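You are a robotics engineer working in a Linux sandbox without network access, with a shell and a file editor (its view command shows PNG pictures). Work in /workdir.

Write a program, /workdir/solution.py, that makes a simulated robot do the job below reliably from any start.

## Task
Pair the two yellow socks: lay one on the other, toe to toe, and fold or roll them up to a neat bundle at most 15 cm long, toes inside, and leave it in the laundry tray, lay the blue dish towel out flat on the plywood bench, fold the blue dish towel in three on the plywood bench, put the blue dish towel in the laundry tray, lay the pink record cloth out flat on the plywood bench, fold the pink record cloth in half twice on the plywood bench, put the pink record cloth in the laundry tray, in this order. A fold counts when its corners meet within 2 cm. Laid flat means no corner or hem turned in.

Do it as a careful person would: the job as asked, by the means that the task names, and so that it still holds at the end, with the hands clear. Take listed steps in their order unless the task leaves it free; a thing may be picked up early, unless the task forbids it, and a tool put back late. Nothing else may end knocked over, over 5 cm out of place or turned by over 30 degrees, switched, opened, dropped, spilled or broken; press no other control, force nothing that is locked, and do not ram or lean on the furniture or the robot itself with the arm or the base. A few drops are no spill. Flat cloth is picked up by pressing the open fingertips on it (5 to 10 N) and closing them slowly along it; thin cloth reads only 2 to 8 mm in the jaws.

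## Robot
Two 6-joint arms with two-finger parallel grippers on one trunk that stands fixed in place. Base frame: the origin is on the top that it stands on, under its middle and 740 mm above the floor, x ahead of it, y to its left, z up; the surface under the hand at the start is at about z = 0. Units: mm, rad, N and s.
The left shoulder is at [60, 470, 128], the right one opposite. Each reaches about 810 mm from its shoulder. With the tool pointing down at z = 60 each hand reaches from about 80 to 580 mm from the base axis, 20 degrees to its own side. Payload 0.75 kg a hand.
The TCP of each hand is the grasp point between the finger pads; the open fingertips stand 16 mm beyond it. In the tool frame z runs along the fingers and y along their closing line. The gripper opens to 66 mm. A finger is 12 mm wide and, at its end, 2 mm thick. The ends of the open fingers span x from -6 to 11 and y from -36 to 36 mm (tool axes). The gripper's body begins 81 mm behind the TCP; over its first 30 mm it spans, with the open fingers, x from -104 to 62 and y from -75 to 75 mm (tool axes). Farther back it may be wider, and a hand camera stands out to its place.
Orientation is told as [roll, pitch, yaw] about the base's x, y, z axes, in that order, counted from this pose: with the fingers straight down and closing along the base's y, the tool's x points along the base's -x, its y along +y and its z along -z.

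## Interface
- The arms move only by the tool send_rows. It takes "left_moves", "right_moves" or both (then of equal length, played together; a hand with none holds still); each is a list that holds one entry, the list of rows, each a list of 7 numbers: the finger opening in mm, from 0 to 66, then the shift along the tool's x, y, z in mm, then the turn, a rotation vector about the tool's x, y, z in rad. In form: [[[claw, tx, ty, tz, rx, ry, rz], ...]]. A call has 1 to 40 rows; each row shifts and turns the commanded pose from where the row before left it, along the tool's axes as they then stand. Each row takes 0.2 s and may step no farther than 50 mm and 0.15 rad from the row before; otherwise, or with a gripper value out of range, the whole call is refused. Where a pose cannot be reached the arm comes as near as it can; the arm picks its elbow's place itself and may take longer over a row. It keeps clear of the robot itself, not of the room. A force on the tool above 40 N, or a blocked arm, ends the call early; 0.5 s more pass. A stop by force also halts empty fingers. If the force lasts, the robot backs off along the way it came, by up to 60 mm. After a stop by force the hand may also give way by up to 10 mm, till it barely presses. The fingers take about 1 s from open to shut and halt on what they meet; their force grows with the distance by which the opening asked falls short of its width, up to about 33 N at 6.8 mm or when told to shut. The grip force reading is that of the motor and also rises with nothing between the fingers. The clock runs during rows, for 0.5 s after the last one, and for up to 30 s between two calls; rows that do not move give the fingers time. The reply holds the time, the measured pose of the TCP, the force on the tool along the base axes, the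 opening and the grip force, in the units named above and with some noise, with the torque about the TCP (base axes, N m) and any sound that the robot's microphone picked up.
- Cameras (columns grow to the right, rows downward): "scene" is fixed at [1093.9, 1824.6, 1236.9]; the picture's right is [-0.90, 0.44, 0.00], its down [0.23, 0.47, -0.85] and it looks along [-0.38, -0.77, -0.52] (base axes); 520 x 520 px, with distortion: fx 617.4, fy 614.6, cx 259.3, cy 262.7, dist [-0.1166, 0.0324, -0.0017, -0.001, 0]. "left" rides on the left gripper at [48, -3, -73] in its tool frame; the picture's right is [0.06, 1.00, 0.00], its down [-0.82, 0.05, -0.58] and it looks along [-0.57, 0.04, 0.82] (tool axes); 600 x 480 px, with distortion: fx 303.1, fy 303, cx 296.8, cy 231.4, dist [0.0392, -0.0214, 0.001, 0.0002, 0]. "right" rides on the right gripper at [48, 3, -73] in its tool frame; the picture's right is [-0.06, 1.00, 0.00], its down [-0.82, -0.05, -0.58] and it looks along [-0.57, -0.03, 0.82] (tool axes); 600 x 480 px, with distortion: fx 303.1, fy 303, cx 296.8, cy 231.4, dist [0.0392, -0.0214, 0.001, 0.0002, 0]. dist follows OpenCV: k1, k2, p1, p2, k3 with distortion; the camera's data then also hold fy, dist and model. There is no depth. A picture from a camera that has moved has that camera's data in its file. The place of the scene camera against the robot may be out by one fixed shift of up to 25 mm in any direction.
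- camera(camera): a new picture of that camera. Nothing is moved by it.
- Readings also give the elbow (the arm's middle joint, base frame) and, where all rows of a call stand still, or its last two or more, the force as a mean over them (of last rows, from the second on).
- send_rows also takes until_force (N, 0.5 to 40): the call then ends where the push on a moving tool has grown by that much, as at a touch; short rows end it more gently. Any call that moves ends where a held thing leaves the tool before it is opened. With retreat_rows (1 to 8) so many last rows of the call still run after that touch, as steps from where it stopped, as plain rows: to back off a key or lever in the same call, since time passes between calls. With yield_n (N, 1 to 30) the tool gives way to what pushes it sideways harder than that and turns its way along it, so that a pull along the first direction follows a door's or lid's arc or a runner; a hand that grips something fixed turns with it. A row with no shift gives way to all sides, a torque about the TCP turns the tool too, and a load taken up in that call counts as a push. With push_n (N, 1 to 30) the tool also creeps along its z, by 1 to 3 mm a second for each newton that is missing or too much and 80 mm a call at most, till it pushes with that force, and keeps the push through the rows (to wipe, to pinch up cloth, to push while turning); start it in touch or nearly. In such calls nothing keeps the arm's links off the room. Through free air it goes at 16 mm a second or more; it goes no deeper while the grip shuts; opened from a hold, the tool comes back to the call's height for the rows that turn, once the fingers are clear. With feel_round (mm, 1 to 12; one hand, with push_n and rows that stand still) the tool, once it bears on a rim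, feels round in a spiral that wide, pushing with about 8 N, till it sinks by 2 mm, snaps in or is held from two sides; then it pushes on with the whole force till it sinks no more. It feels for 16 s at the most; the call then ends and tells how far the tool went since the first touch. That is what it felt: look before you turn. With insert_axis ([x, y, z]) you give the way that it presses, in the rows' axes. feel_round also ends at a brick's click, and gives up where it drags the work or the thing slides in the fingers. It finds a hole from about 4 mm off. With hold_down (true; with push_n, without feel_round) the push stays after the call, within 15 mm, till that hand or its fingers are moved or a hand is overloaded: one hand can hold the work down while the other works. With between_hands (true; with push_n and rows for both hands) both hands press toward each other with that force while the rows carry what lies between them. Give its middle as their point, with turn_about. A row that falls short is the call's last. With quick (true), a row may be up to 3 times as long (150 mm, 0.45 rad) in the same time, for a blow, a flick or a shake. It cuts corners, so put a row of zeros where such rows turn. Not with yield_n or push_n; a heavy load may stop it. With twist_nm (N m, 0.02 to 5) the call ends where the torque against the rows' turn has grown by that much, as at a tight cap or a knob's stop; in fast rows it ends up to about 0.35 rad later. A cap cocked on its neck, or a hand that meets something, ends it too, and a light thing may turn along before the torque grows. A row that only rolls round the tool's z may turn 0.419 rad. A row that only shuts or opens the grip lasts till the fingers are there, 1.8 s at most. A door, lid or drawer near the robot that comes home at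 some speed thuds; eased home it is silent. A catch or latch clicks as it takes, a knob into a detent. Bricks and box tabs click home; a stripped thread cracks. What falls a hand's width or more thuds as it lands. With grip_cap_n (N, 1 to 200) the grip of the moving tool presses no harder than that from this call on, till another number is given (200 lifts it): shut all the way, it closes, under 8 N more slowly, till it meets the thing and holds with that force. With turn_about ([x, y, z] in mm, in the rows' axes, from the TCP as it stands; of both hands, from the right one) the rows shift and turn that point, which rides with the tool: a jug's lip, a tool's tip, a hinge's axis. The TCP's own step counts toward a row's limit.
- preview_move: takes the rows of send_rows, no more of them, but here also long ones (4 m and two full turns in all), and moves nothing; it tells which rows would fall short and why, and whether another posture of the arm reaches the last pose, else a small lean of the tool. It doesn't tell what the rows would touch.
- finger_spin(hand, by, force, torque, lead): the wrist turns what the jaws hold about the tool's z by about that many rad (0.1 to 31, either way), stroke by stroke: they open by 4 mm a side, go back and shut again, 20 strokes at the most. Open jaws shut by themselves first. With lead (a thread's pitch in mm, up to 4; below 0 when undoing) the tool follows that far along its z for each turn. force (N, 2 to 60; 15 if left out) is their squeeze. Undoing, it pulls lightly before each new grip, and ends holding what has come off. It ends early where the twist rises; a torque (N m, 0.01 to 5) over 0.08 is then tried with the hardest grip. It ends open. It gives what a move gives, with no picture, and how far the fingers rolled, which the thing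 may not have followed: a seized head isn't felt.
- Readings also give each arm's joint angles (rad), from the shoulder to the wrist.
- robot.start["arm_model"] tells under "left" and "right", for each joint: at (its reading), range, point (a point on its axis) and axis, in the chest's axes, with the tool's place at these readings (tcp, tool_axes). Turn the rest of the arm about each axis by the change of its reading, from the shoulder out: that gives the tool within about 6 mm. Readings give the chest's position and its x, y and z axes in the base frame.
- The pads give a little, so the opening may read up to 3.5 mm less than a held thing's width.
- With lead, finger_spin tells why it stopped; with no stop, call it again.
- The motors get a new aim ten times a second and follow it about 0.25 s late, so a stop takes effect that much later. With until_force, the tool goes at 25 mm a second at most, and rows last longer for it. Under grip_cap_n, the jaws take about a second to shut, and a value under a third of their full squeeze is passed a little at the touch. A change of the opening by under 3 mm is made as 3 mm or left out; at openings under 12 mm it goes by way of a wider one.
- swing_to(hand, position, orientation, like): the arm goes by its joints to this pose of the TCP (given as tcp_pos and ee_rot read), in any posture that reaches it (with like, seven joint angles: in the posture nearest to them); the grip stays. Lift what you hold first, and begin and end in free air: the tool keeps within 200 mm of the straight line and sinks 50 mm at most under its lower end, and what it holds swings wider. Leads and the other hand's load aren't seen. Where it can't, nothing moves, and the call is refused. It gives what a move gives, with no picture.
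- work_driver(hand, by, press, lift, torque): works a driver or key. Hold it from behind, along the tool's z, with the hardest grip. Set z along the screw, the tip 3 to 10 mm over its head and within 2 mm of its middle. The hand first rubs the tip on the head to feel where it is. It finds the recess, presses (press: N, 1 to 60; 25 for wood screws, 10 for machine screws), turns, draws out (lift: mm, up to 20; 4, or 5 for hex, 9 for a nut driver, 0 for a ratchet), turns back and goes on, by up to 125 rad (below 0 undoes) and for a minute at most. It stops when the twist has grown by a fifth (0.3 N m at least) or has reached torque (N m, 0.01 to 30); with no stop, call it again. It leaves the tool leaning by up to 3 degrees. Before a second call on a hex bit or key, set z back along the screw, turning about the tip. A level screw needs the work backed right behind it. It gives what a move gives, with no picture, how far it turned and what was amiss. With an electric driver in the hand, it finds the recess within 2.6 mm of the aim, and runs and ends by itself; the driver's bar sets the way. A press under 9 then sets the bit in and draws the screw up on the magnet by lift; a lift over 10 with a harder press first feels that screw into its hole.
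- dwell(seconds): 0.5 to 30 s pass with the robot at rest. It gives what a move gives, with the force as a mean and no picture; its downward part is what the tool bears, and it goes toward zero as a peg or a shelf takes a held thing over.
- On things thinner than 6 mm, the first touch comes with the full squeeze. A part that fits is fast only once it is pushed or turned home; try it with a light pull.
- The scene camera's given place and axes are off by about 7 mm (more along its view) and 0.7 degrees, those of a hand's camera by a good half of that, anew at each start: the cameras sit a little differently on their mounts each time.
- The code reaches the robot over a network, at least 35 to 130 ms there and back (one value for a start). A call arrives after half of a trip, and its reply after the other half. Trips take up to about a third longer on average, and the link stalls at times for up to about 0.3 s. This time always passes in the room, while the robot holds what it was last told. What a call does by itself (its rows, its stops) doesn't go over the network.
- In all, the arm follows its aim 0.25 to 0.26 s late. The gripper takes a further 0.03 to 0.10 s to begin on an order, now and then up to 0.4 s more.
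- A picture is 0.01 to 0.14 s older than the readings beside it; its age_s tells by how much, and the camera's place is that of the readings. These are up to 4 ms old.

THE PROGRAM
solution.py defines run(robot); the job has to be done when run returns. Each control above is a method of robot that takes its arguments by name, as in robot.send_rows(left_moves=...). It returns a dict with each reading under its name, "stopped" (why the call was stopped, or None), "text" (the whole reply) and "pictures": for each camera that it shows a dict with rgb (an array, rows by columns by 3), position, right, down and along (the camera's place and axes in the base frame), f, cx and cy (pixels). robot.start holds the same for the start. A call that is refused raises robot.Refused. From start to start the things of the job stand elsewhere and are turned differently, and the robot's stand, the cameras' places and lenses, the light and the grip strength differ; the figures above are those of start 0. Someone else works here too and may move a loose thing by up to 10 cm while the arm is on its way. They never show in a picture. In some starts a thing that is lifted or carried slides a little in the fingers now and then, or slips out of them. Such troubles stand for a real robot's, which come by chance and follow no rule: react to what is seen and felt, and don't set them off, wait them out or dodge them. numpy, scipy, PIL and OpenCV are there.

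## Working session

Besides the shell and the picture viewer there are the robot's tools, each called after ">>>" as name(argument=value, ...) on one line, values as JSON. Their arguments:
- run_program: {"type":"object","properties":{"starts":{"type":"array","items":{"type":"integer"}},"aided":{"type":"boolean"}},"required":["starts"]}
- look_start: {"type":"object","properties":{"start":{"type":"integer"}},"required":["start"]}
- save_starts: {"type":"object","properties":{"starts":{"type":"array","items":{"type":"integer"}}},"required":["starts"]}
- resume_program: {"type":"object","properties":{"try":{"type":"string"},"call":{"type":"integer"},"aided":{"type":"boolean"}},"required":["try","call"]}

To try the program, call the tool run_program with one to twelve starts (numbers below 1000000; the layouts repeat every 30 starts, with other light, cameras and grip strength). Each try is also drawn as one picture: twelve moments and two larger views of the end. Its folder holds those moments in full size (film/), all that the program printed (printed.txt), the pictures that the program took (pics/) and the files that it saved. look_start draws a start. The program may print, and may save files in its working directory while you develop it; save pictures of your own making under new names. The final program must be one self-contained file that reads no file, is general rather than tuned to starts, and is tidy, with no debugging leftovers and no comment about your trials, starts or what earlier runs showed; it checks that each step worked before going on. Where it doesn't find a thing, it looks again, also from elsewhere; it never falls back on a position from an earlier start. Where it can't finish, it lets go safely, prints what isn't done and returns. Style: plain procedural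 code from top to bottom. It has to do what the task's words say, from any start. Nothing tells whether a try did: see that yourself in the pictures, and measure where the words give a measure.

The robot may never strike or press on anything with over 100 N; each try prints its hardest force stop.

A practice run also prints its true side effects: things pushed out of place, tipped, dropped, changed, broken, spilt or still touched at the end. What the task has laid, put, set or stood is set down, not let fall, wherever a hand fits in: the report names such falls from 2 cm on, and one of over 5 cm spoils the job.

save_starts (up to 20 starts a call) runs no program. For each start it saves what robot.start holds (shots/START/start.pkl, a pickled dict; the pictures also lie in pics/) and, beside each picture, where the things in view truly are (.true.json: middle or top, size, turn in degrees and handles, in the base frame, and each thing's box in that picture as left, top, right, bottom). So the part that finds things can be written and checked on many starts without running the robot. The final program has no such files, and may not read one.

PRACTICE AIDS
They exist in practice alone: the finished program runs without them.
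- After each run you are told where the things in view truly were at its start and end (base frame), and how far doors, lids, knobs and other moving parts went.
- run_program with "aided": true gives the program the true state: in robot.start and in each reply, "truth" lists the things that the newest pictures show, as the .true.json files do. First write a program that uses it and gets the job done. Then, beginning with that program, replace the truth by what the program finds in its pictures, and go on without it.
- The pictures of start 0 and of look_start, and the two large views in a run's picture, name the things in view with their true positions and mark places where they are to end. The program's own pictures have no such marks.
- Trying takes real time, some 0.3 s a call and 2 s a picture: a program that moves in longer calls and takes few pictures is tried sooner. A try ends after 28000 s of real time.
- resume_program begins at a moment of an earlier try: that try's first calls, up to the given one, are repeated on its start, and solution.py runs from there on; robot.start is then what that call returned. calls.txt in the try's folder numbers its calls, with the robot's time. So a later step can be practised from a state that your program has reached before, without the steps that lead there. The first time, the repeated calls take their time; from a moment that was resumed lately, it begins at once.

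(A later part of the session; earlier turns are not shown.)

```bash
cd /workdir/dev; cat a_arm.py c_hand.py
```

```text
from itertools import permutations, product

import numpy as np
import cv2
from scipy import ndimage
from scipy.spatial.transform import Rotation

# ---------------------------------------------------------------- the arms

HANDS = ('left', 'right')
SIDE = {'left': 1.0, 'right': -1.0}
UPPER_ARM, ELBOW_BEND, FOREARM, HAND = 305.94, 0.1974, 300.0, 199.7
DOWN = np.diag([-1.0, 1.0, -1.0])
TIP = np.array([3.0, 0.0, 16.0])
OPEN = 66.0

S = {}


class GiveUp(Exception):
    """A step cannot be finished."""


def vec(*values):
    return np.array(values, float)


def norm(v):
    return float(np.linalg.norm(v))


def unit(v):
    return np.asarray(v, float) / (norm(v) + 1e-9)


def heading(angle):
    return vec(np.cos(angle), np.sin(angle))


def angle_of(v):
    return float(np.arctan2(v[1], v[0]))


def across(v):
    return vec(-v[1], v[0])


def cross(a, b):
    return a[..., 0] * b[..., 1] - a[..., 1] * b[..., 0]


def wrap(angle):
    return (angle + np.pi) % (2 * np.pi) - np.pi


def turned(v, angle):
    return rot_z(angle)[:2, :2] @ v


def rot_z(a):
    c, s = np.cos(a), np.sin(a)
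    return np.array([[c, -s, 0], [s, c, 0], [0, 0, 1.0]])


def rot_y(a):
    c, s = np.cos(a), np.sin(a)
    return np.array([[c, 0, s], [0, 1.0, 0], [-s, 0, c]])


def rot_vec(v):
    return cv2.Rodrigues(np.asarray(v, float))[0]


def forward(hand, q):
    """Place and axes of the TCP for six joint angles."""
    turn = rot_z(q[0])
    fore = turn @ rot_y(q[1] + q[2])
    axes = fore @ rot_z(q[3]) @ rot_y(q[4]) @ rot_z(q[5])
    upper = (turn @ rot_y(q[1] + ELBOW_BEND))[:, 2]
    return S['shoulder'][hand] + UPPER_ARM * upper + FOREARM * fore[:, 2] + HAND * axes[:, 2], axes


def inverse(hand, tcp, axes):
    """Joint angles for a TCP pose, or None where the wrist is out of reach."""
    w = tcp - HAND * axes[:, 2] - S['shoulder'][hand]
    d = norm(w)
    if not 100 < d < UPPER_ARM + FOREARM - 2:
        return None
    turn, slope = np.arctan2(w[1], w[0]), np.arctan2(np.hypot(w[0], w[1]), w[2])
    lift = slope - np.arccos((UPPER_ARM ** 2 + d * d - FOREARM ** 2) / (2 * UPPER_ARM * d)) - ELBOW_BEND
    fore = slope + np.arccos((FOREARM ** 2 + d * d - UPPER_ARM ** 2) / (2 * FOREARM * d))
    m = (rot_z(turn) @ rot_y(fore)).T @ axes
    return vec(turn, lift, fore - lift, np.arctan2(m[1, 2], m[0, 2]),
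               np.arccos(np.clip(m[2, 2], -1, 1)), np.arctan2(m[2, 1], -m[2, 0]))


def joint_readings(hand):
    q = np.array(S['last'][hand + '_joint angles'], float)[[0, 1, 3, 4, 5, 6]]
    q[[0, 3, 5]] *= -SIDE[hand]
    return q


def read_pose(hand):
    last = S['last']
    return vec(*last[hand + '_tcp_pos']), Rotation.from_euler('xyz', last[hand + '_ee_rot']).as_matrix() @ DOWN


# A pose is [x, y, z, yaw, lean x, lean y]: where the fingertips are, which way the hand's camera
# faces, and how far (rad) the fingers tilt from straight down toward +x and +y.

def pose(xy, z, yaw, lean=(0, 0)):
    return vec(xy[0], xy[1], z, yaw, lean[0], lean[1])


def raised(p, z):
    return pose(p, z, p[3], p[4:])


def shifted(p, by):
    return pose(p[:2] + by, p[2], p[3], p[4:])


def frame_of(p):
    axes = rot_vec([p[5], -p[4], 0]) @ rot_z(p[3]) @ DOWN
    return p[:3] - axes @ TIP, axes


def backed(p, by):
    """A pose drawn back along the fingers."""
    return p - np.r_[by * frame_of(p)[1][:, 2], 0, 0, 0]


def pose_of(hand, tcp, axes):
    z = axes[:, 2]
    lean = unit(z[:2]) * np.arccos(np.clip(-z[2], -1, 1))
    level = rot_vec([lean[1], -lean[0], 0]).T @ axes
    tip = tcp + axes @ TIP
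    out = bearing(hand, tip)
    return pose(tip, tip[2], out + wrap(angle_of(-level[:, 0]) - out), lean)


def bearing(hand, xy):
    """The direction from a hand's shoulder to a place."""
    return angle_of(np.asarray(xy[:2]) - S['shoulder'][hand][:2])


def distance(hand, xy):
    return norm(np.asarray(xy[:2]) - S['shoulder'][hand][:2])


def motor_angles(hand, p):
    """What the motors must read for the fingertips to be truly at a pose; None if they cannot."""
    q = inverse(hand, *frame_of(p))
    if q is None:
        return None
    q = q - S['error'][hand][:6]
    fits = -1.7 < q[1] < 1.2 and 0.45 < q[2] < 3.0 and abs(q[3]) < 1.6 and 0.15 < q[4] < 2.16 and abs(q[5]) < 3.02
    return q if fits else None


def within_reach(hand, p, way, most=1.5):
    """The pose with as little further lean along `way` as brings it in reach, or None."""
    for extra in np.arange(0, most, 0.03):
        trial = p + np.r_[0, 0, 0, 0, way * extra]
        if motor_angles(hand, trial) is not None:
            return trial
    return None


def where(hand):
    """The true pose of the fingertips, from the motors and the calibration."""
    return pose_of(hand, *forward(hand, joint_readings(hand) + S['error'][hand][:6]))


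def motor_frame(hand, p):
    """What the TCP must read for the fingertips to be at a pose, leaning more or turning less if need be; else None."""
    out = bearing(hand, p)
    for way in (1, -1):
        for limit in (2.9, 2.6, 2.3):
            near = within_reach(hand, pose(p, p[2], out + np.clip(p[3] - out, -limit, limit), p[4:]), way * heading(out))
            if near is not None:
                return forward(hand, motor_angles(hand, near))
    return None


def step_between(a, b):
    return np.r_[a[1].T @ (b[0] - a[0]), cv2.Rodrigues(a[1].T @ b[1])[0].ravel()]


def split(a, b, parts):
    """The step from one frame to another, as so many rows."""
    turn = step_between(a, b)[3:] / parts
    frames = [(a[0] + (b[0] - a[0]) * k / parts, a[1] @ rot_vec(turn * k)) for k in range(parts + 1)]
    return [step_between(u, v) for u, v in zip(frames, frames[1:])]


def move(*legs, **options):
    """Plays legs one after the other; returns False if they are out of reach or the robot stopped on the way.

    A leg is a dict: under a hand's name its next pose, 'grip' the openings by hand,
    'speed' in mm/s and 'rows' the least number of rows.
    """
    hands = [h for h in HANDS if any(h in leg or h in leg.get('grip', {}) for leg in legs)]
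    if any(leg.get('speed', 0) > 245 for leg in legs):
        options['quick'] = True
    longest, widest = (148, 0.44) if 'quick' in options else (49, 0.147)
    rows = {h: [] for h in hands}
    aim, sent, grip = dict(S['aim']), dict(S['sent']), dict(S['grip'])
    for leg in legs:
        goal = {h: leg.get(h, aim[h]) for h in hands}
        opening = {h: leg.get('grip', {}).get(h, grip[h]) for h in hands}
        way = max(norm(goal[h][:3] - aim[h][:3]) for h in hands)
        turn = max(norm(goal[h][3:] - aim[h][3:]) for h in hands)
        count = int(max(leg.get('rows', 1), np.ceil(way / (0.2 * leg.get('speed', 230))), np.ceil(1.1 * turn / widest)))
        for share in np.arange(1, count + 1) / count:
            frame = {h: motor_frame(h, aim[h] + share * (goal[h] - aim[h])) if h in leg else sent[h] for h in hands}
            if None in frame.values():
                log('RES unreachable', aim, goal)  #DEV
                return False
            steps = [step_between(sent[h], frame[h]) for h in hands]
            parts = 1 + int(max(max(norm(s[:3]) / longest, norm(s[3:]) / widest) for s in steps))
            for h in hands:
                width = grip[h] + share * (opening[h] - grip[h])
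                rows[h] += [np.round(np.r_[width, s], 6).tolist() for s in split(sent[h], frame[h], parts)]
                sent[h] = frame[h]
        aim.update(goal)
        grip.update(opening)
    for first in range(0, len(rows[hands[0]]), 40):
        S['last'] = S['robot'].send_rows(**{h + '_moves': [rows[h][first:first + 40]] for h in hands}, **options)
        trace_move(hands, sent, len(rows[hands[0]]))  #DEV
        if S['last']['stopped'] or 'out of reach' in S['last']['text']:
            for h in hands:
                take_stock(h, 0 in (S['grip'][h], grip[h]))
            return False
    S['aim'], S['sent'], S['grip'] = aim, sent, grip
    return True


def take_stock(hand, told_to_shut=False):
    """Starts the bookkeeping of commands anew from the readings."""
    S['aim'][hand], S['sent'][hand] = where(hand), read_pose(hand)
    opening = S['last'][hand + '_opening']
    S['grip'][hand] = 0.0 if told_to_shut and opening < 24 else float(np.clip(opening, 0.1, OPEN))


def realign(hand):
    """Sends a hand to its commanded pose anew, since the robot shifts that while it keeps up a push."""
    tcp, axes = S['sent'][hand]
    try:
        S['last'] = S['robot'].swing_to(hand=hand, position=tcp.tolist(), like=list(S['last'][hand + '_joint angles']),
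                                        orientation=Rotation.from_matrix(axes @ DOWN).as_euler('xyz').tolist())
        trace_move([hand], S['sent'], 0)  #DEV
    except S['robot'].Refused:
        take_stock(hand)


def begin(robot):
    S.clear()
    S.update(robot=robot, last=robot.start, aim={}, sent={}, grip={}, doubted=False,
             floor=dict.fromkeys(HANDS, 2.0), roll=dict.fromkeys(HANDS, 0.0), error={h: np.zeros(12) for h in HANDS})
    chest = vec(*robot.start['chest position'])
    S['shoulder'] = {h: chest + robot.start['arm_model'][h]['point'][1] for h in HANDS}
    for hand in HANDS:
        take_stock(hand)



# ---------------------------------------------------------------- going places and looking

SURVEY = [(0.15, -0.15, 1.45, 0, 1.85, 0.15), (0.2, -0.5, 2.0, 0, 1.2, -0.3), (0.7, 0.1, 1.5, 0, 1.55, 0.6),
          (0.5, 0.1, 0.9, 0, 2.1, -0.8), (0.85, 0.15, 0.65, 0, 2.05, 0), (0.6, 0.35, 0.9, 0, 1.9, 0.9),
          (0.6, 0.12, 0.92, 0.7, 1.87, 0.98)]
FAST, REACH = 480, 715


def other(hand):
    return HANDS[1 - HANDS.index(hand)]


def posture(hand, q):
    """The pose for joint angles of the right arm, mirrored for the left."""
    return pose_of(hand, *forward(hand, np.array(q) * ([-1, 1, 1, -1, 1, -1] if hand == 'left' else 1)))


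def rest(hand):
    return pose((270, SIDE[hand] * 440), 260, -SIDE[hand] * 0.3)


def travel(goals, opening=OPEN):
    """Takes empty hands up and over to their poses, another hand out of the way; returns whether they got there."""
    goals = dict(goals)
    for hand in HANDS:
        if hand not in goals and norm(S['aim'][hand][:2] - goals[other(hand)][:2]) < 420:
            goals[hand] = rest(hand)
    for attempt in range(4):
        up = {h: raised(S['aim'][h], 110) for h in goals if S['aim'][h][2] < 100 and norm((S['aim'][h] - goals[h])[:2]) > 60}
        legs = [{**up, 'speed': 350}] if up else []
        if attempt > 1:
            legs.append({h: rest(h) for h in HANDS})
        if move(*legs, {**goals, 'grip': dict.fromkeys(goals, opening), 'speed': FAST}, {'rows': 1}):
            return True
    log('RES travel failed', goals)  #DEV
    return False


def look(goals):
    travel(goals)
    pics = [snap(h) for h in goals]
    keep('look', pics)  #DEV
    return pics


def survey():
    """Pictures of the whole bench, from poses that differ enough to calibrate on."""
    pics = []
    for q in SURVEY:
        travel({h: posture(h, q) for h in HANDS})
        pics += [snap(h) for h in HANDS]
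    return pics


def overview(y=0.0):
    """Pictures of a strip of the bench, 40 cm wide and from front to back."""
    return look({h: pose((370, y + SIDE[h] * 215), 340, -SIDE[h] * np.pi / 2, (0.08, -SIDE[h] * 0.17)) for h in HANDS})


def look_at(xy):
    """A picture of a place from above, by the nearer hand."""
    hand = min(HANDS, key=lambda h: distance(h, xy))
    out = bearing(hand, xy)
    xy = S['shoulder'][hand][:2] + np.clip(distance(hand, xy), 260, 800) * heading(out)
    for lean in np.arange(0, 1.3, 0.05):
        goal = pose(xy - (35 + 320 * np.sin(lean)) * heading(out), 320 * np.cos(lean), out, lean * heading(out))
        goal[0] = max(goal[0], 170)
        if motor_angles(hand, goal) is not None:
            break
    return look({hand: goal})


def find(colour, pics, height=2.0, most=1):
    """The largest patches of a colour; takes more pictures till they are found and seen all round."""
    for attempt in range(6):
        found = patches(pics, colour, height)[:most]
        if not found or found[0]['area'] < 6000:
            pics = survey()
            continue
        hidden = [(s['line'][~s['seen']], s['centre']) for s in found if (~s['seen']).sum() > 8]
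        if not hidden or attempt > 3:
            keep('find', pics)  #DEV
            return found
        points, centre = hidden[0]
        first = points[np.random.default_rng(attempt).integers(len(points))]
        place = points[np.linalg.norm(points - first, axis=1) < 120].mean(0)
        pics = pics + look_at(place + 40 * unit(place - centre))
    raise GiveUp('nothing %s is to be seen' % colour)


def tray_pictures():
    """Pictures of both halves of the tray."""
    centre = in_tray(-50, 0)
    return [look({'left': pose(centre + vec(0, 55 * way), 360, way * np.pi / 2, (0.12, 0))})[0] for way in (1, -1)]


def find_tray(pics):
    for attempt in range(3):
        tray = fit_tray(pics)
        if tray:
            S['tray'] = tray
            return
        pics = survey()
    raise GiveUp('the laundry tray is not to be seen')


# ---------------------------------------------------------------- where and how to stand on a cloth

# A grip is the place where one fingertip stands on the cloth, and the way from the cloth's edge to that place.
DEPTH, INSET, PIN, RIM_GAP = 35.0, 16.0, 26.0, 24.0


def stance(hand, xy, yaw, lean=(0, 0), facing=0.0):
    """A pose on the bench, in reach, with the closing line level and as nearly square to `yaw` as can be.

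    Of the two ways round it takes the one nearer to `facing`, and of `lean` the part that keeps the line level.
    """
    out = bearing(hand, xy)
    xy = S['shoulder'][hand][:2] + np.clip(distance(hand, xy), 150, REACH) * heading(out)
    spare = (18 + 18 * max(np.sin(out - yaw), 0)) * heading(out)
    for share in np.linspace(1, 0, 11):
        ahead = out + share * wrap(2 * (yaw - out)) / 2
        way, behind = heading(ahead), out + wrap(ahead + np.pi - out)
        turn = behind if np.cos(ahead - facing) < 0 and abs(behind - out) < 2.6 else ahead
        found = within_reach(hand, pose(xy + spare, 0, turn, way * (way @ lean)), way, 1 - 0.25 * share - way @ lean)
        if found is not None:
            break
    else:
        found = pose(xy + spare, 0, out)
    return raised(shifted(found, -spare), TRAY_FLOOR * (beyond_rim(xy, S['tray']) < 0))


def lean_for(gap):
    """How far two hands lean toward each other, so that their bodies stay clear at this distance."""
    return float(np.clip(0.18 + (215 - gap) / 190, 0.18, 0.7))


def stances(grips, turns=None):
    """The poses for grips, such that the hands can go on to turn by so much."""
    poses = {}
    for hand, (at, inward) in grips.items():
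        span = grips.get(other(hand), grips[hand])[0] - at
        facing = (bearing(hand, at) - SIDE[hand] - turns[hand]) / 2 if turns else S['aim'][hand][3]
        poses[hand] = stance(hand, at, angle_of(inward) + np.pi / 2, lean_for(norm(span)) * unit(span), facing)
< truncated lines 412-494 >
...ep_up(pins, ways, opening, top, pile, force):
    """Sets one finger of each hand on its pin and sweeps the cloth up against it with the other, along `ways`."""
    starts = {h: jaw(p, ways[h], opening, pile) for h, p in pins.items()}
    above = {h: raised(p, top + 60) for h, p in starts.items()}
    if not (move({**above, 'grip': dict.fromkeys(pins, opening), 'speed': FAST}) and press(starts, top + 16, force)):
        return False
    info = {h: f"err={(where(h) - starts[h])[:2].round(0)} z={where(h)[2]:.0f} F={S['last'][h + '_contact_force'][2]}" for h in pins}  #DEV
    legs = [{**{h: S['aim'][h] - starts[h] + jaw(p, ways[h], width, pile) for h, p in pins.items()},
             'grip': dict.fromkeys(pins, width)} for width in np.linspace(opening, 0, 7 + int(pile / 3))[1:]]
    lifted = {h: raised(jaw(shifted(p, 15 * ways[h]), ways[h], 0, pile), p[2] + S['floor'][h] + pile + 30) for h, p in pins.items()}
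    lift = {**lifted, 'speed': 70}, {'rows': 1}
    if not move(*legs, {'rows': 2}, *lift):
        move({'grip': dict.fromkeys(pins, 0)}, *lift)
    log('RES pinch', opening, force, pile, {h: info[h] + f" -> {state(h)} lean={pins[h][4:]} roll={S['roll'][h]:.3f}" for h in pins})  #DEV
    return True


def pinch(shape, targets, inward, opening, top, pile, tries):
    """Pinches a thing at the targets; a hand that comes up empty makes the next of the tries."""
    closing = {h: across(heading(p[3])) for h, p in targets.items()}
    sense = {h: np.sign(closing[h] @ inward[h]) for h in targets}
    empty = list(targets)
    for tilt, inset, force in tries:
        trials = {}
        for hand in empty:
            p, along = levelled(hand, targets[hand]), heading(targets[hand][3])
            p = shifted(p, inset * along * np.sign(along @ (shape['centre'] - p[:2])))
            trials[hand] = tilted(p, tilt * sense[hand] * closing[hand])
        if not sweep_up(trials, {h: sense[h] * closing[h] for h in empty}, opening, top, pile, force):
            break
        for hand in filter(holds, empty):
            S['roll'][hand] = float(np.clip(S['roll'][hand] + 0.5 * tilt * sense[hand] * (top == 0), -0.05, 0.05))
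        empty = [h for h in targets if not holds(h)]
        if not empty:
            return True
    return False


def sight(shape, poses, grips):
    """By hand, how far a close look along the fingers shows a thing's outline from where it was; None if it has moved."""
    pics = look({h: backed(p, 150) for h, p in poses.items()})
    drifts = {pic['hand']: drift(shape, pic, grips[pic['hand']][0]) for pic in pics}
    S['doubted'] = not S['doubted'] and any(d is None for d in drifts.values())
    if S['doubted']: log('RES doubted')  #DEV
    return None if S['doubted'] else {h: vec(0, 0) if d is None else d for h, d in drifts.items()}


def take(shape, grips, turns, opening=52, top=0, pile=0.0, tries=TRIES):
    """Looks closely once more and pinches a thing; returns what the look showed if every hand has it, else None.

    `top` is how high it may stand, `pile` how thick its layers are when pressed.
    """
    targets = stances(grips, turns)
    drifts = sight(shape, {h: raised(p, top) for h, p in targets.items()}, grips)
    if drifts:
        targets = {h: shifted(p, drifts[h]) for h, p in targets.items()}
        if pinch(shape, targets, {h: grips[h][1] for h in grips}, opening, top, pile, tries):
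            return drifts
        put_down(grips)
    return None


def tilted(p, by):
    return p + np.r_[0, 0, 0, 0, by]


def stroke(grips, top=0):
    """Pins cloth with one finger and opens the other outward over it, which lays a curled hem or corner down."""
    grips = {h: off_rim(grip) for h, grip in grips.items() if off_rim(grip) and distance(h, grip[0]) < REACH}
    starts = {h: tilted(levelled(h, p), -0.03 * grips[h][1]) for h, p in stances(grips).items()}
    if grips and travel({h: raised(p, top + 60) for h, p in starts.items()}, 4) and press(starts, top + 22):
        ends = {h: raised(shifted(S['aim'][h], -31 * grips[h][1]), S['aim'][h][2] + 1) for h in grips}
        move({**ends, 'grip': dict.fromkeys(grips, OPEN), 'rows': 7}, {'rows': 1},
             {**{h: raised(p, top + 60) for h, p in ends.items()}, 'speed': 150})


def slide(at, way, goal):
    """Presses the right hand's open fingertips on a folded cloth and draws it to the goal, till `way` leads to the left."""
    start = levelled('right', pose(at, 0, angle_of(way) - np.pi / 2))
    if travel({'right': raised(start, 80)}, 60) and press({'right': start}, 28, 5):
        aim = S['aim']['right']
        move({'right': pose(goal + aim[:2] - at, aim[2], 0.0, aim[4:]), 'speed': 130}, {'rows': 1}, push_n=6)
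    move({'right': raised(S['aim']['right'], 80), 'speed': 150})
    realign('right')


def pull_apart(grips, by):
    """Presses a cloth down at two grips and draws them so much farther apart."""
    def gap():
        return norm((where('left') - where('right'))[:2])
    starts = stances(grips)
    if travel({h: raised(p, 70) for h, p in starts.items()}, 12) and press(starts, 22):
        goal = gap() + by
        for attempt in range(3):
            if goal - gap() > 2:
                move({**{h: shifted(S['aim'][h], (gap() - goal) / 2 * grips[h][1]) for h in HANDS}, 'speed': 25}, {'rows': 1})
        log('RES pulled', round(by), round(gap() - goal))  #DEV
    move({**{h: raised(S['aim'][h], 70) for h in HANDS}, 'speed': 150})


# ---------------------------------------------------------------- carrying and letting go

def carry(*legs):
    """Moves with cloth in the hands; returns False as soon as a hand has lost it or cannot go on."""
    hands = [h for h in HANDS if any(h in leg for leg in legs)]
    for attempt in range(4):
        if not all(holds(h) for h in hands):
            break
        if move(*legs):
            return all(holds(h) for h in hands)
        gaps = [sum(norm(leg[h][:3] - S['aim'][h][:3]) for h in hands if h in leg) or np.inf for leg in legs]
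        legs = legs[int(np.argmin(gaps)):]
    log('RES lost', {h: state(h) for h in hands})  #DEV
    return False


def let_go(hands, opening, brush=None):
    """Opens the fingers and draws them off upward, aslant as far as they are tilted along their closing line.

    With a way to `brush` they first pass low over what they held, so that a hem cannot fall back on the cloth.
    """
    low, above = {}, {}
    for hand in hands:
        p, closing = S['aim'][hand], across(heading(S['aim'][hand][3]))
        aslant = closing * (closing @ p[4:])
        if brush is not None:
            low[hand] = p = tilted(raised(shifted(p, 48 * brush), p[2] + 13), -aslant)
        above[hand] = raised(shifted(p, -55 * aslant * (brush is None)), p[2] + 60)
    for attempt in range(3):
        if move({'grip': dict.fromkeys(hands, opening)}, *[{**low, 'speed': 100}] * bool(low), {**above, 'speed': 200}):
            break


def put_down(hands):
    """Lowers whatever the hands still hold where they are, and lets go."""
    low = {h: raised(S['aim'][h], min(S['aim'][h][2], 45)) for h in hands if holds(h)}
    if low:
        move({**low, 'speed': 150})
    let_go(hands, 50)


def set_down(legs, places, opening, brush=None):
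    """Carries cloth along the legs and the last bit down to its places, making up for the sag of the arms, and lets go."""
    if carry(*legs):
        sag = {h: np.r_[(where(h) - S['aim'][h])[:3], 0, 0, 0] for h in places}
        if carry({**{h: raised(p, p[2] + S['floor'][h]) - sag[h] for h, p in places.items()}, 'speed': 100}):
            log('RES down', {h: (where(h) - p)[:3].round(0) for h, p in places.items()})  #DEV
            if D.get('peek'): peek('down', places); note('laid down', 'pink')  #DEV
            let_go(places, opening, brush)
            return True
    put_down(places)
    return False


def hoist(goals):
    """The legs that take held cloth to the poses, rising first; two hands keep their distance while they turn."""
    legs = []
    for share, rise in ((0.1, 0.45), (0.35, 0.85), (0.68, 1), (1, 1)):
        leg = {h: S['aim'][h] + vec(share, share, rise, share, share, share) * (p - S['aim'][h]) for h, p in goals.items()}
        if len(leg) == 2:
            before, span, after = ((poses['left'] - poses['right'])[:2] for poses in (S['aim'], leg, goals))
            short = (1 - share) * norm(before) + share * norm(after) - norm(span)
            leg = {h: shifted(p, SIDE[h] * short / 2 * unit(span)) for h, p in leg.items()}
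        legs.append({**leg, 'speed': 330})
    return legs


def hand_gap():
    return norm((S['aim']['left'] - S['aim']['right'])[:2])


def stretch(most):
    """Draws the hands apart till the cloth between them is taut; returns the distance at which it just is."""
    def apart(by):
        return {h: shifted(S['aim'][h], vec(0, SIDE[h] * by / 2)) for h in HANDS}
    gap = hand_gap()
    # The first bit takes up the friction of the joints, which would pass for the pull of the cloth.
    move({**apart(14), 'speed': 40})
    f0 = [S['last'][h + '_contact_force'][1] for h in HANDS]  #DEV
    move(apart(max(most - gap, 20)), until_force=5)
    log('RES stretch', round(gap), round(hand_gap()), f0, [S['last'][h + '_contact_force'][1] for h in HANDS], [state(h) for h in HANDS], str(S['last']['stopped'])[:30])  #DEV
    return max(gap, hand_gap() - 20)


def spread(places, run, hang, opening=26, brush=None):
    """Lets held cloth hang, then lays it out by sinking along `run` to the places, and lets go."""
    def stage(share, z):
        return {h: raised(shifted(p, (share - 1) * run), p[2] + z) for h, p in places.items()}
    legs = [{'rows': 2}, stage(0.24, 0.93 * hang), stage(0.57, 0.6 * hang),
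            stage(1 - 35 / norm(run), min(48, 0.4 * hang)), stage(1 - 10 / norm(run), 18)]
    return set_down(hoist(stage(0, hang + 35)) + legs, places, opening, brush)


def leaning_back(hand, p, way):
    """A pose with the fingers pointing back against `way` as far as can be, so that a hem let go falls forward."""
    trials = (tilted(p, -lean * way) for lean in np.arange(0.6, 0, -0.05))
    return next((t for t in trials if motor_angles(hand, raised(t, 40)) is not None and motor_angles(hand, t) is not None), p)


def flip(places, opening=26):
    """Folds the held edge over to the places, along a path on which the cloth hangs without pulling."""
    starts = S['aim']
    half = np.mean([norm((places[h] - starts[h])[:2]) for h in places]) / 2
    legs = [{**{h: raised(starts[h] + share * (p - starts[h]), p[2] + 18 + rise * half) for h, p in places.items()}, 'speed': 170}
            for share, rise in ((0.12, 0.25), (0.36, 0.64), (0.5, 0.7), (0.66, 0.58), (0.95, 0.05))]
    return set_down(legs, places, opening)


# ---------------------------------------------------------------- taking hold of a heap or a pile

def tip_grip(shape, tip):
    body = GRID[shape['mask']]
    inward = unit(body[np.linalg.norm(body - tip, axis=1) < 55].mean(0) - tip)
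    return tip + (DEPTH + 3) * inward, inward


def middle_grips(shape):
    """Grips round about the middle of a patch."""
    room = ndimage.distance_transform_edt(shape['mask'])
    middle = GRID[np.unravel_index((room - np.linalg.norm(GRID - shape['centre'], axis=-1) / 20).argmax(), room.shape)]
    return [(middle + 25 * heading(a), heading(a)) for a in np.arange(8) * np.pi / 4]


def best_tip(shape, hands, shun=()):
    """The hand and the grip for the tip that juts out most, and lies far from the places to shun."""
    far = np.linalg.norm(shape['line'] - shape['centre'], axis=1)
    corners, options = corners_of(shape), [(-8, grip) for grip in middle_grips(shape)]
    for i in np.nonzero(far == ndimage.maximum_filter1d(far, 31, mode='wrap'))[0]:
        grip = tip_grip(shape, shape['line'][i])
        flaw = min([c['flaw'] for c in corners if norm(c['at'] - shape['line'][i]) < 15] + [8])
        options.append((far[i] / 30 - flaw / 4 + min([norm(grip[0] - p) for p in shun], default=0) / 60, off_rim(grip) or grip))
    others = ndimage.binary_dilation(shape['all'] & ~shape['mask'], iterations=7)
    options = [(effort(hand, grip) + 4 * rank - gain + 5 * others[cell_of(grip[0] - 58 * grip[1])], hand, grip)
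               for gain, grip in options for rank, hand in enumerate(hands)]
    cost, hand, grip = min(options, key=lambda option: option[0])
    if cost == np.inf:
        raise GiveUp('the %s thing lies out of reach' % shape['colour'])
    return hand, grip


def trail(shape, hand, grip, goal, run, hang):
    """Lifts a thing by one grip and draws it out over the bench, the held tip first."""
    way = unit(run)
    turn = wrap(angle_of(-way) - angle_of(grip[1]))
    log('RES trail', hand, grip, goal)  #DEV
    if not (take(shape, {hand: grip}, {hand: turn}, 58, top=30) and spread({hand: moved_to(hand, goal, 8, turn)}, run, hang, 30)):
        return False
    behind = goal - 15 * way, -way
    stroke({hand if effort(hand, behind) < 1 else handier(behind): behind}, 10)
    return True


def end_grip(shape, way, depth):
    """A grip in the middle of the end from which `way` leads into a folded thing, and the length behind it."""
    inward, body = axis_of(shape, way), GRID[shape['mask']]
    along = body @ inward
    middle = body[along < along.min() + 2 * depth].mean(0)
    along = along[np.abs(cross(body - middle, inward)) < 12]
    return (middle + (along.min() + depth - middle @ inward) * inward, inward), np.ptp(along) - depth


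def put_in_tray(shape, out, side, end, pile, depth):
    """Takes a folded thing by its left (1) or right (-1) end and lays it in the tray; returns it anew."""
    find_tray(tray_pictures())
    way, thick = end * S['tray']['side'], pile > 10
    for attempt in range(4):
        grip, behind = end_grip(shape, vec(0, -end), depth)
        turn = wrap(angle_of(-way) - angle_of(grip[1]))
        if take(shape, {'left': grip}, {'left': turn}, min(depth + 20, OPEN), 45 if thick else 20, pile):
            break
        shape = find(shape['colour'], look_at(shape['centre']), shape['height'])[0]
    else:
        return shape
    peek('scooped', ['left']); note('scooped', shape['colour'].replace('yellow', 'sock'))  #DEV
    goal = in_tray(out, side) + (behind - depth) / 2 * way
    place = leaning_back('left', moved_to('left', goal, TRAY_FLOOR + 12 + pile / 2, turn), way)
    if behind < 150:
        spread({'left': place}, 110 * way, behind + 20, 60)
    else:
        # A long cloth is drawn over the rim, since its layers would part if it hung.
        rim = in_tray(out, -TRAY_SIZE[1] / 2)
        path = (rim - 60 * way, 85), (rim + 35 * way, 85), (goal - 15 * way, 36)
        set_down([{'left': pose(xy, z, place[3], place[4:]), 'speed': 150} for xy, z in path], {'left': place}, 56)
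    peek('released', ['left'])  #DEV
    pics = tray_pictures()
    find_tray(pics)
    return find(shape['colour'], pics, shape['height'] + TRAY_FLOOR)[0]


def lies_in_tray(shape):
    return beyond_rim(shape['line'], S['tray']).max() < 6
```

```bash
cd /workdir/dev; cat e_cloth.py
```

```text
# ---------------------------------------------------------------- laying a cloth out flat

TOWEL = dict(name='blue dish towel', colour='blue', width=277.0, length=402.0, lane=10.0, place=(-80, -4), layers=3)
RECORD_CLOTH = dict(name='pink record cloth', colour='pink', width=259.0, length=259.0, lane=20.0, place=(85, -54), layers=4)
TRAILS = {'right': (vec(190, 140), vec(0.6, -0.8)), 'left': (vec(450, 200), vec(-0.55, -0.83))}
PARKING = vec(295, -435)
NEARLY_FLAT = 0.85


def share_of(cloth, shape):
    return shape['area'] / (cloth['width'] * cloth['length'])


def hem_grips(shape, box):
    """Grips on the hem at which a box begins, as near to its two corners as the cloth lies under the finger."""
    grips = []
    for j in (0, 1):
        along, inward = unit(box[0, 1 - j] - box[0, j]), unit(box[1, j] - box[0, j])
        places = [box[0, j] + inset * along + DEPTH * inward for inset in INSET + np.arange(0, 61, 5)]
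        grips.append((next((at for at in places if shape['mask'][cell_of(at - 10 * along)]), places[-1]), inward))
    return grips


def corner_grips(shape, corner, inward):
    """Three ways to pinch a corner, each with its cost: square to the hem that is to be held, along its own axis, or along the hem."""
    def square_to(way):
        return corner['at'] + 23 * corner['inward'] + (26 - 10 * corner['inward'] @ way) * way, way
    along = across(inward) * np.sign(across(inward) @ corner['inward'])
    return (0.0, square_to(inward)), (0.6 * abs(corner['inward'] @ inward) + 0.1, tip_grip(shape, corner['at'])), (1.2, square_to(along))


def holds_on(cloth, shape):
    """The ways to hold a cloth in two places, each with its cost: best are two sound corners of a short hem."""
    width, length, line = cloth['width'], cloth['length'], shape['line']
    options = []
    if share_of(cloth, shape) > NEARLY_FLAT:
        for way in (vec(1, 0), vec(0, 1), vec(0, -1), vec(-1, 0)):
            box = box_of(shape, way)
            dents, hem, long = sum(min(dent(shape, at), 30) for at in box[0]), *sides_of(box)[1][[0]], sides_of(box)[1].mean() > width + 50
            options.append((dents / 6 - 6 + 7 * long + min(max((length if long else width) - hem - 8, 0) / 8, 5), hem_grips(shape, box)))
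        return options
    for a, b in permutations([c for c in corners_of(shape) if c['angle'] < 2.15], 2):
        arc = np.roll(line, -a['index'], 0)[:(b['index'] - a['index']) % len(line)]
        span, along = norm(b['at'] - a['at']), unit(b['at'] - a['at'])
        if len(arc) > len(line) / 2 or span < 175:
            continue
        bulge = cross(arc - a['at'], along)
        lines = (0, width), (1, length), (2.5, np.hypot(width, length))
        cost = min([cost + abs(full - span) / 60 for cost, full in lines if span < full + 14], default=9)
        cost += min(bulge.max(), 120) / 40 + max(-bulge.min() - 20, 0) / 10 + sum(max(c['angle'] - 1.75, 0) / 0.2 for c in (a, b))
        for (more_a, grip_a), (more_b, grip_b) in product(*(corner_grips(shape, c, across(along)) for c in (a, b))):
            options.append((cost + more_a + more_b, [grip_a, grip_b]))
    return options


def best_hold(cloth, shape, anew, shun):
    """The most promising two-handed hold, with the turn that brings the hands abreast; None if none is any good.

    If it is to be done `anew`, a hold that turns the cloth is preferred, since the last one did no good.
    """
    best, least = None, 7.0
    for cost, pair in sorted(holds_on(cloth, shape), key=lambda option: option[0]):
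        for left, right in (pair, pair[::-1]):
            span = left[0] - right[0]
            turn = wrap(np.pi / 2 - angle_of(span))
            room = norm(span) - 45 * sum(abs(inward @ unit(span)) for at, inward in pair)
            if cost < least and abs(turn) < 1.85 and room > 140 + 70 * np.clip(abs(turn) - 0.5, 0, 1):
                again = all(any(norm(at - p) < 60 for p in shun) for at, inward in pair)
                total = cost + 0.4 * abs(turn) + anew * (abs(turn) < 0.6) + 2.5 * again + effort('left', left) + effort('right', right)
                if total < least and wrist_gap({'left': left, 'right': right}, turn) > 235:
                    best, least = ({'left': left, 'right': right}, turn), total
    log('RES hold', round(least, 1), best)  #DEV
    return best


def lay(cloth, shape, grips, turn):
    """Lifts a cloth with both hands, pulls it taut and lays it out, held hem first; returns where it was let go.

    A hem is laid down on its other face: so the crease of the pinch curls it up and does not tuck it under.
    """
    def abreast(x, z):
        # A cloth that is held by its long side goes to the right, where both hands will reach its short hem.
        y = min(cloth['lane'] if gap < width + 10 else -100, tray_edge() - 60 - gap / 2)
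        return {h: pose((x, y + SIDE[h] * gap / 2), z, yaws[h], (0, -SIDE[h] * lean_for(gap))) for h in HANDS}

    if not take(shape, grips, dict.fromkeys(grips, turn)):
        return [at for at, inward in grips.values()]
    width, length, gap = cloth['width'], cloth['length'], hand_gap()
    yaws = {h: np.clip(S['aim'][h][3] + turn + SIDE[h], -2.1, 2.1) - SIDE[h] for h in HANDS}
    inward = {h: turned(grips[h][1], turn) for h in HANDS}
    slack = min((full - 2 * INSET - gap for full in (width, length)), key=abs)
    if abs(slack) < 25:
        gap += max(slack, 0) / 2
    elif carry(*hoist(abreast(270, 300))):
        gap = stretch(np.hypot(width, length) - 60)
    hang = (length if gap < width + 10 else width) - DEPTH
    way = vec(-1 if (inward['left'] + inward['right'])[0] < -0.5 and gap < length else 1, 0)
    run = min(hang + (35 if abs(gap + 2 * INSET - width) < 20 else 110), 390 if way[0] > 0 else 370)
    places = {h: leaning_back(h, p, way) for h, p in abreast(150 + run if way[0] > 0 else 220, 7).items()}
    log('RES lay', 'away' if way[0] > 0 else 'toward', round(gap), run, [p[4:] for p in places.values()])  #DEV
    if not spread(places, run * way, hang, brush=way):
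        return []
    if D.get('lay'): snap('left'); note('released', cloth['colour']); peek('released')  #DEV
    inward = {h: vec(-way[0] * abs(v[0]), v[1]) for h, v in inward.items()}
    stroke({h: (p[:2] + PIN * inward[h], inward[h]) for h, p in places.items()})
    return [p[:2] for p in places.values()]


def flaws_of(cloth, shape, slack):
    """Where a cloth that lies nearly flat falls short of its full outline: by how much, and a grip to stroke from."""
    box = box_of(shape, vec(1, 0))
    sizes = np.array(sides_of(box))
    full = vec(cloth['length'], cloth['width'])[::1 if sizes[0].mean() > sizes[1].mean() else -1]
    axes = unit((box[1] - box[0]).sum(0)), unit((box[:, 1] - box[:, 0]).sum(0))
    flaws = []
    for u, v in np.ndindex(5, 5):
        inward = vec((u == 0) - (u == 4), (v == 0) - (v == 4))
        if inward.any():
            along, beside = vec(4 - u, u) / 4, vec(4 - v, v) / 4
            at, way = beside @ (along @ box.swapaxes(0, 1)), unit(inward @ axes)
            short = (np.abs(inward) * (np.maximum(full - 8, sizes.max(1) - 4) - [beside @ sizes[0], along @ sizes[1]])).max()
            flaws.append((max(dent(shape, at) + 1, short), at + max(52, 2 * dent(shape, at) + 18) * way, way))
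    worst = []
    for size, at, way in sorted(flaws, key=lambda flaw: -flaw[0]):
        if size > 11 + slack and all(norm(at - grip[0]) > 100 for _, grip in worst):
            worst.append((size, (at, way)))
    log('RES flat?', sizes.round(0).tolist(), round(max(f[0] for f in flaws), 1), [g[1][0].round(0).tolist() for g in worst])  #DEV
    return worst


def flatten(cloth, shape):
    """Lifts, lays and strokes a cloth again and again, till it lies flat with its length away from the robot.

    Returns it, and whether the hem that was held last is the near one (1) or the far one (-1).
    """
    shun, widest, in_vain, slack, stroked = [], 0.0, 0, 0.0, False
    for attempt in range(32):
        share = share_of(cloth, shape)
        note(f"flatten {attempt} share {share:.2f}", cloth['colour'])  #DEV
        if share > NEARLY_FLAT:
            box, flaws = box_of(shape, vec(1, 0)), flaws_of(cloth, shape, slack)
            handy = (sides_of(box)[0].mean() > cloth['length'] - 50 and unit(box[1, 0] - box[0, 0])[0] > 0.92
                     and abs(shape['centre'][1] - cloth['lane']) < 70 and 125 < box[..., 0].min() and box[..., 0].max() < 630)
            if handy and not flaws:
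                return shape, -1 if shun and shun[0][0] > shape['centre'][0] else 1
            if handy and flaws[0][0] < 45 and not stroked:
                for size, grip in flaws[:4]:
                    stroke({handier(grip): grip})
                shape, stroked = find(cloth['colour'], overview(shape['centre'][1]))[0], True
                slack += 3
                continue
        in_vain, widest = (0 if share > min(widest + 0.04, NEARLY_FLAT) else in_vain + 1), max(widest, share)
        hold = best_hold(cloth, shape, 3 * in_vain * (share < NEARLY_FLAT), shun) if in_vain < 3 and share > 0.38 else None
        if hold:
            shun = lay(cloth, shape, *hold)
        else:
            hand, grip = best_tip(shape, ('right', 'left'), shun)
            start, way = TRAILS[hand]
            hang = np.hypot(cloth['width'], cloth['length']) - DEPTH - 20
            run = way * min(hang + 110, 540 if hand == 'right' else 420)
            shun, widest = [start + run if trail(shape, hand, grip, start + run, run, hang) else grip[0]], 0.0
        shape, stroked = find(cloth['colour'], overview(cloth['lane'] - 30 if hold else -110))[0], False
    raise GiveUp('the %s does not lie flat' % cloth['name'])


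# ---------------------------------------------------------------- folding a cloth and putting it away

RIDGE, FOLD_X, OVERHANG = 44.0, 380.0, 27.0

# The least and the most that a folded cloth may measure, in width and length, when its corners meet.
IN_THREE, IN_HALF, IN_FOUR = ((128, 268), (146, 291)), ((124, 254), (141, 280)), ((123, 126), (141, 143))


def square_up(shape):
    """Draws a flat cloth that lies askew out along its shorter diagonal, or its corners could not meet."""
    for attempt in range(2):
        box = box_of(shape, vec(1, 0))
        diagonals = [(box[end, 1], box[1 - end, 0]) for end in (0, 1)]
        spans = [np.ptp(shape['line'] @ unit(left - right)) for left, right in diagonals]
        note(f"skew {spans[0] - spans[1]:.0f}", shape['colour'])  #DEV
        if np.ptp(spans) < 9:
            break
        ends = diagonals[np.argmin(spans)]
        inward = unit(ends[1] - ends[0])
        pull_apart({h: (at + 42 * SIDE[h] * inward, SIDE[h] * inward) for h, at in zip(HANDS, ends)}, 0.48 * np.ptp(spans) + 3)
        shape = find(shape['colour'], overview(shape['centre'][1]))[0]
    else: note('skew end', shape['colour'])  #DEV
    return shape


def grips_across(box, share, beyond):
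    """By hand, grips near both sides of a box, so far beyond the line that cuts it at a share of its length."""
    line, inward = (1 - share) * box[0] + share * box[1], unit((box[1] - box[0]).sum(0))
    line = line[np.argsort(-line[:, 1])] + beyond * inward
    return {h: (at + 20 * unit(line.mean(0) - at), inward) for h, at in zip(HANDS, line)}


def take_crease(shape, box, share):
    """Pinches a ridge up along the line at this share of a cloth's length; returns whether both hands have it."""
    grips = grips_across(box, share, RIDGE / 2)
    here = take(boxed(shape, box), grips, dict.fromkeys(grips, 0.0), RIDGE, tries=[(tilt, inset, 11) for tilt, inset, force in TRIES])
    note(f"fold {box.reshape(4, 2).round(0).tolist()} here {here}", shape['colour'])  #DEV
    return bool(here)


def fold_in_three(shape, way):
    """Takes a cloth a third along `way` and lays that crease on the far hem, the first third trailing on top."""
    box = box_of(shape, way)
    ends = grips_across(box, 1.0, 4 - RIDGE / 2)
    there = sight(boxed(shape, box), stances(ends, dict.fromkeys(ends, 0.0)), ends)
    if there and take_crease(shape, box, 1 / 3):
        places = {h: pose(at + there[h], 10, S['aim'][h][3], S['aim'][h][4:]) for h, (at, inward) in ends.items()}
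        if flip({h: leaning_back(h, p, ends[h][1]) for h, p in places.items()}):
            snap('left'); note('laid', shape['colour'])  #DEV
            stroke({h: (p[:2] - PIN * ends[h][1], -ends[h][1]) for h, p in places.items()})
    return find(shape['colour'], overview(shape['centre'][1]), 6.0)[0]


def fold_in_half(shape):
    """Lifts a cloth by its middle line till both halves hang, and lays them down with the crease away from the robot."""
    box, way, goal = box_of(shape, vec(1, 0)), vec(1, 0), vec(385, -20)
    if take_crease(shape, box, 0.5):
        gap, turn = hand_gap(), -angle_of((box[1] - box[0]).sum(0))
        places = {h: pose(goal + vec(0, SIDE[h] * gap / 2), 8, p[3] + turn, p[4:]) for h, p in S['aim'].items()}
        if spread({h: leaning_back(h, p, way) for h, p in places.items()}, 200 * way, 115, 30):
            snap('left'); note('laid', shape['colour'])  #DEV
            stroke({h: (p[:2] - PIN * way, -way) for h, p in places.items()})
    return find(shape['colour'], overview(shape['centre'][1]), 6.0)[0]


def overhang(shape, length):
    """Slides a folded strip till its right end juts out over the bench's edge; returns it anew, and where the edge is."""
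    edge = right_edge(look_at(vec(FOLD_X, -440)), FOLD_X)
    for attempt in range(4):
        box = box_of(shape, vec(0, 1))
        inward = unit((box[1] - box[0]).sum(0))
        at, goal = box[1].mean(0) - (length - 92) * inward, vec(FOLD_X, edge - OVERHANG + 92)
        log('RES overhang', edge, (at - goal).round(), inward)  #DEV
        if abs(at[1] - goal[1]) < 4.5 and abs(inward[0]) < 0.1:
            break
        slide(at, inward, goal)
        shape = find(shape['colour'], look_at(vec(FOLD_X, -440)), 4.0)[0]
    return shape, edge


def take_overhang(tips, inward):
    """Reaches in from beside the bench, one finger under the jutting end, and grips all its layers flat."""
    def lag():
        return np.r_[(where('right') - S['aim']['right'])[:3], 0, 0, 0]
    grip = pose(tips, 3, angle_of(inward) - np.pi / 2, 1.35 * inward)
    under = raised(shifted(grip, 5 * inward), 1)
    beside = raised(shifted(under, -40 * inward), -4)
    if (travel({'right': raised(beside, 110)}, 50)
            and move({'right': beside, 'speed': 200}, {'right': shifted(beside, 10 * inward), 'speed': 50}, {'rows': 1})
            and move({'right': under - lag(), 'speed': 80}, {'rows': 1})):
        peek('in', ['right']); log('RES under', where('right') - under, S['last']['right_contact_force'])  #DEV
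        move({'right': grip - lag(), 'grip': {'right': 0}, 'rows': 5}, {'rows': 2})
        peek('shut', ['right']); log('RES gripped', where('right') - grip, state('right'))  #DEV
    if not holds('right'):
        move({'right': beside, 'grip': {'right': 50}, 'speed': 80}, {'right': raised(beside, 110)})
    return holds('right')


def lay_flap(shape, far, inward, length):
    """Turns the held end of a strip over onto its far end, which it sights on the way, since the strip may slide."""
    def stage(xy, z, lean):
        return pose(xy, z, angle_of(inward) - np.pi / 2, lean * inward)
    start = where('right')[:2]
    way = (2 * (far - start) @ inward - length + TUNE['over']) * inward
    legs = [{'right': stage(start + share * way, 5 + rise * norm(way), lean), 'speed': 120}
            for share, rise, lean in ((0.04, 0.12, 1.0), (0.2, 0.31, 0.6), (0.45, 0.4, 0.1), (0.68, 0.33, -0.35))]
    if not carry(*legs, {'rows': 1}):
        return put_down(['right'])
    slid = drift(dict(shape, window=25), snap('right'), far)
    note(f"over {slid} depth {length - (far - start) @ inward:.0f}", shape['colour'])  #DEV
    goal = start + way + (0 if slid is None else slid @ inward) * inward
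    D['peek'] = 1  #DEV
    set_down([{'right': stage(goal - 10 * inward, 34, -0.7), 'speed': 120}], {'right': stage(goal, TUNE['z'], -0.7)}, TUNE['open'], inward if TUNE['brush'] else None)
    D['peek'] = 0; snap('right'); note(f"laid {goal}", shape['colour'])  #DEV


def fold_over(shape):
    """Folds a strip's right end onto its left end at the edge of the bench, and slides it back to the middle."""
    length = sides_of(box_of(shape, vec(0, 1)))[0].mean()
    for attempt in range(3):
        shape, edge = overhang(shape, length)
        box = box_of(shape, vec(0, 1))
        inward = unit((box[1] - box[0]).sum(0))
        far = box[1, 0] + TUNE['inset'] * unit((box[:, 1] - box[:, 0]).sum(0))
        note(f"fold {box.reshape(4, 2).round(0).tolist()} here {edge} {length:.0f}", shape['colour'])  #DEV
        if take_overhang(far - inward * (far[1] - edge + 4) / inward[1], inward):
            lay_flap(boxed(shape, box), far, inward, length)
        shape = find(shape['colour'], look_at(vec(FOLD_X, -400)), 7.0)[0]
        if size_of(shape)[1] < 240 or size_of(shape)[0] > 150:
            break
    judge(f"size {size_of(shape)} edge", shape)  #DEV
    slide(shape['centre'], axis_of(shape, vec(0, 1)), vec(310, 45))
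    return find(shape['colour'], overview(45), 7.0)[0]


def has_size(shape, limits):
    """Whether a folded cloth has the size and the square outline that it has when its corners meet."""
    size = size_of(shape)
    judge(f"size {size} fill {shape['area'] / size.prod():.2f}", shape)  #DEV
    return (limits[0] < size).all() and (size < limits[1]).all() and shape['area'] > 0.92 * size.prod()


def fold_away(cloth, pics):
    """Lays a cloth out flat, folds it and puts it in the tray; begins anew where a step comes out badly."""
    shape = find(cloth['colour'], pics, 8.0)[0]
    for attempt in range(TUNE['tries']):
        shape, held = flatten(cloth, shape)
        shape = square_up(shape)
        if cloth is TOWEL:
            shape, limits = fold_in_three(shape, vec(-held, 0)), IN_THREE
        else:
            shape, limits = fold_in_half(shape), IN_FOUR
            if has_size(shape, IN_HALF):
                shape = fold_over(shape)
        if has_size(shape, limits):
            shape = put_in_tray(shape, *cloth['place'], *((1, TUNE['towel'], 42) if cloth is TOWEL else (-1, *TUNE['scoop'])))
            if has_size(shape, limits) and lies_in_tray(shape):
                return
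    raise GiveUp('the %s does not stay folded' % cloth['name'])


def park(cloth, pics):
    """Moves a heap to the far right, out of the way of the other things."""
    for attempt in range(4):
        shape = find(cloth['colour'], pics, 12.0)[0]
        if shape['line'][:, 1].max() < -285:
            break
        grip = min(middle_grips(shape), key=lambda g: effort('right', g) + abs(g[1][0]))
        if take(shape, {'right': grip}, {'right': 0.0}, 60, top=50):
            place = moved_to('right', PARKING, 30)
            set_down(hoist({'right': raised(place, 230)}) + [{'right': raised(place, 50)}], {'right': place}, 60)
        pics = look_at(PARKING) + look_at(shape['centre'])
```

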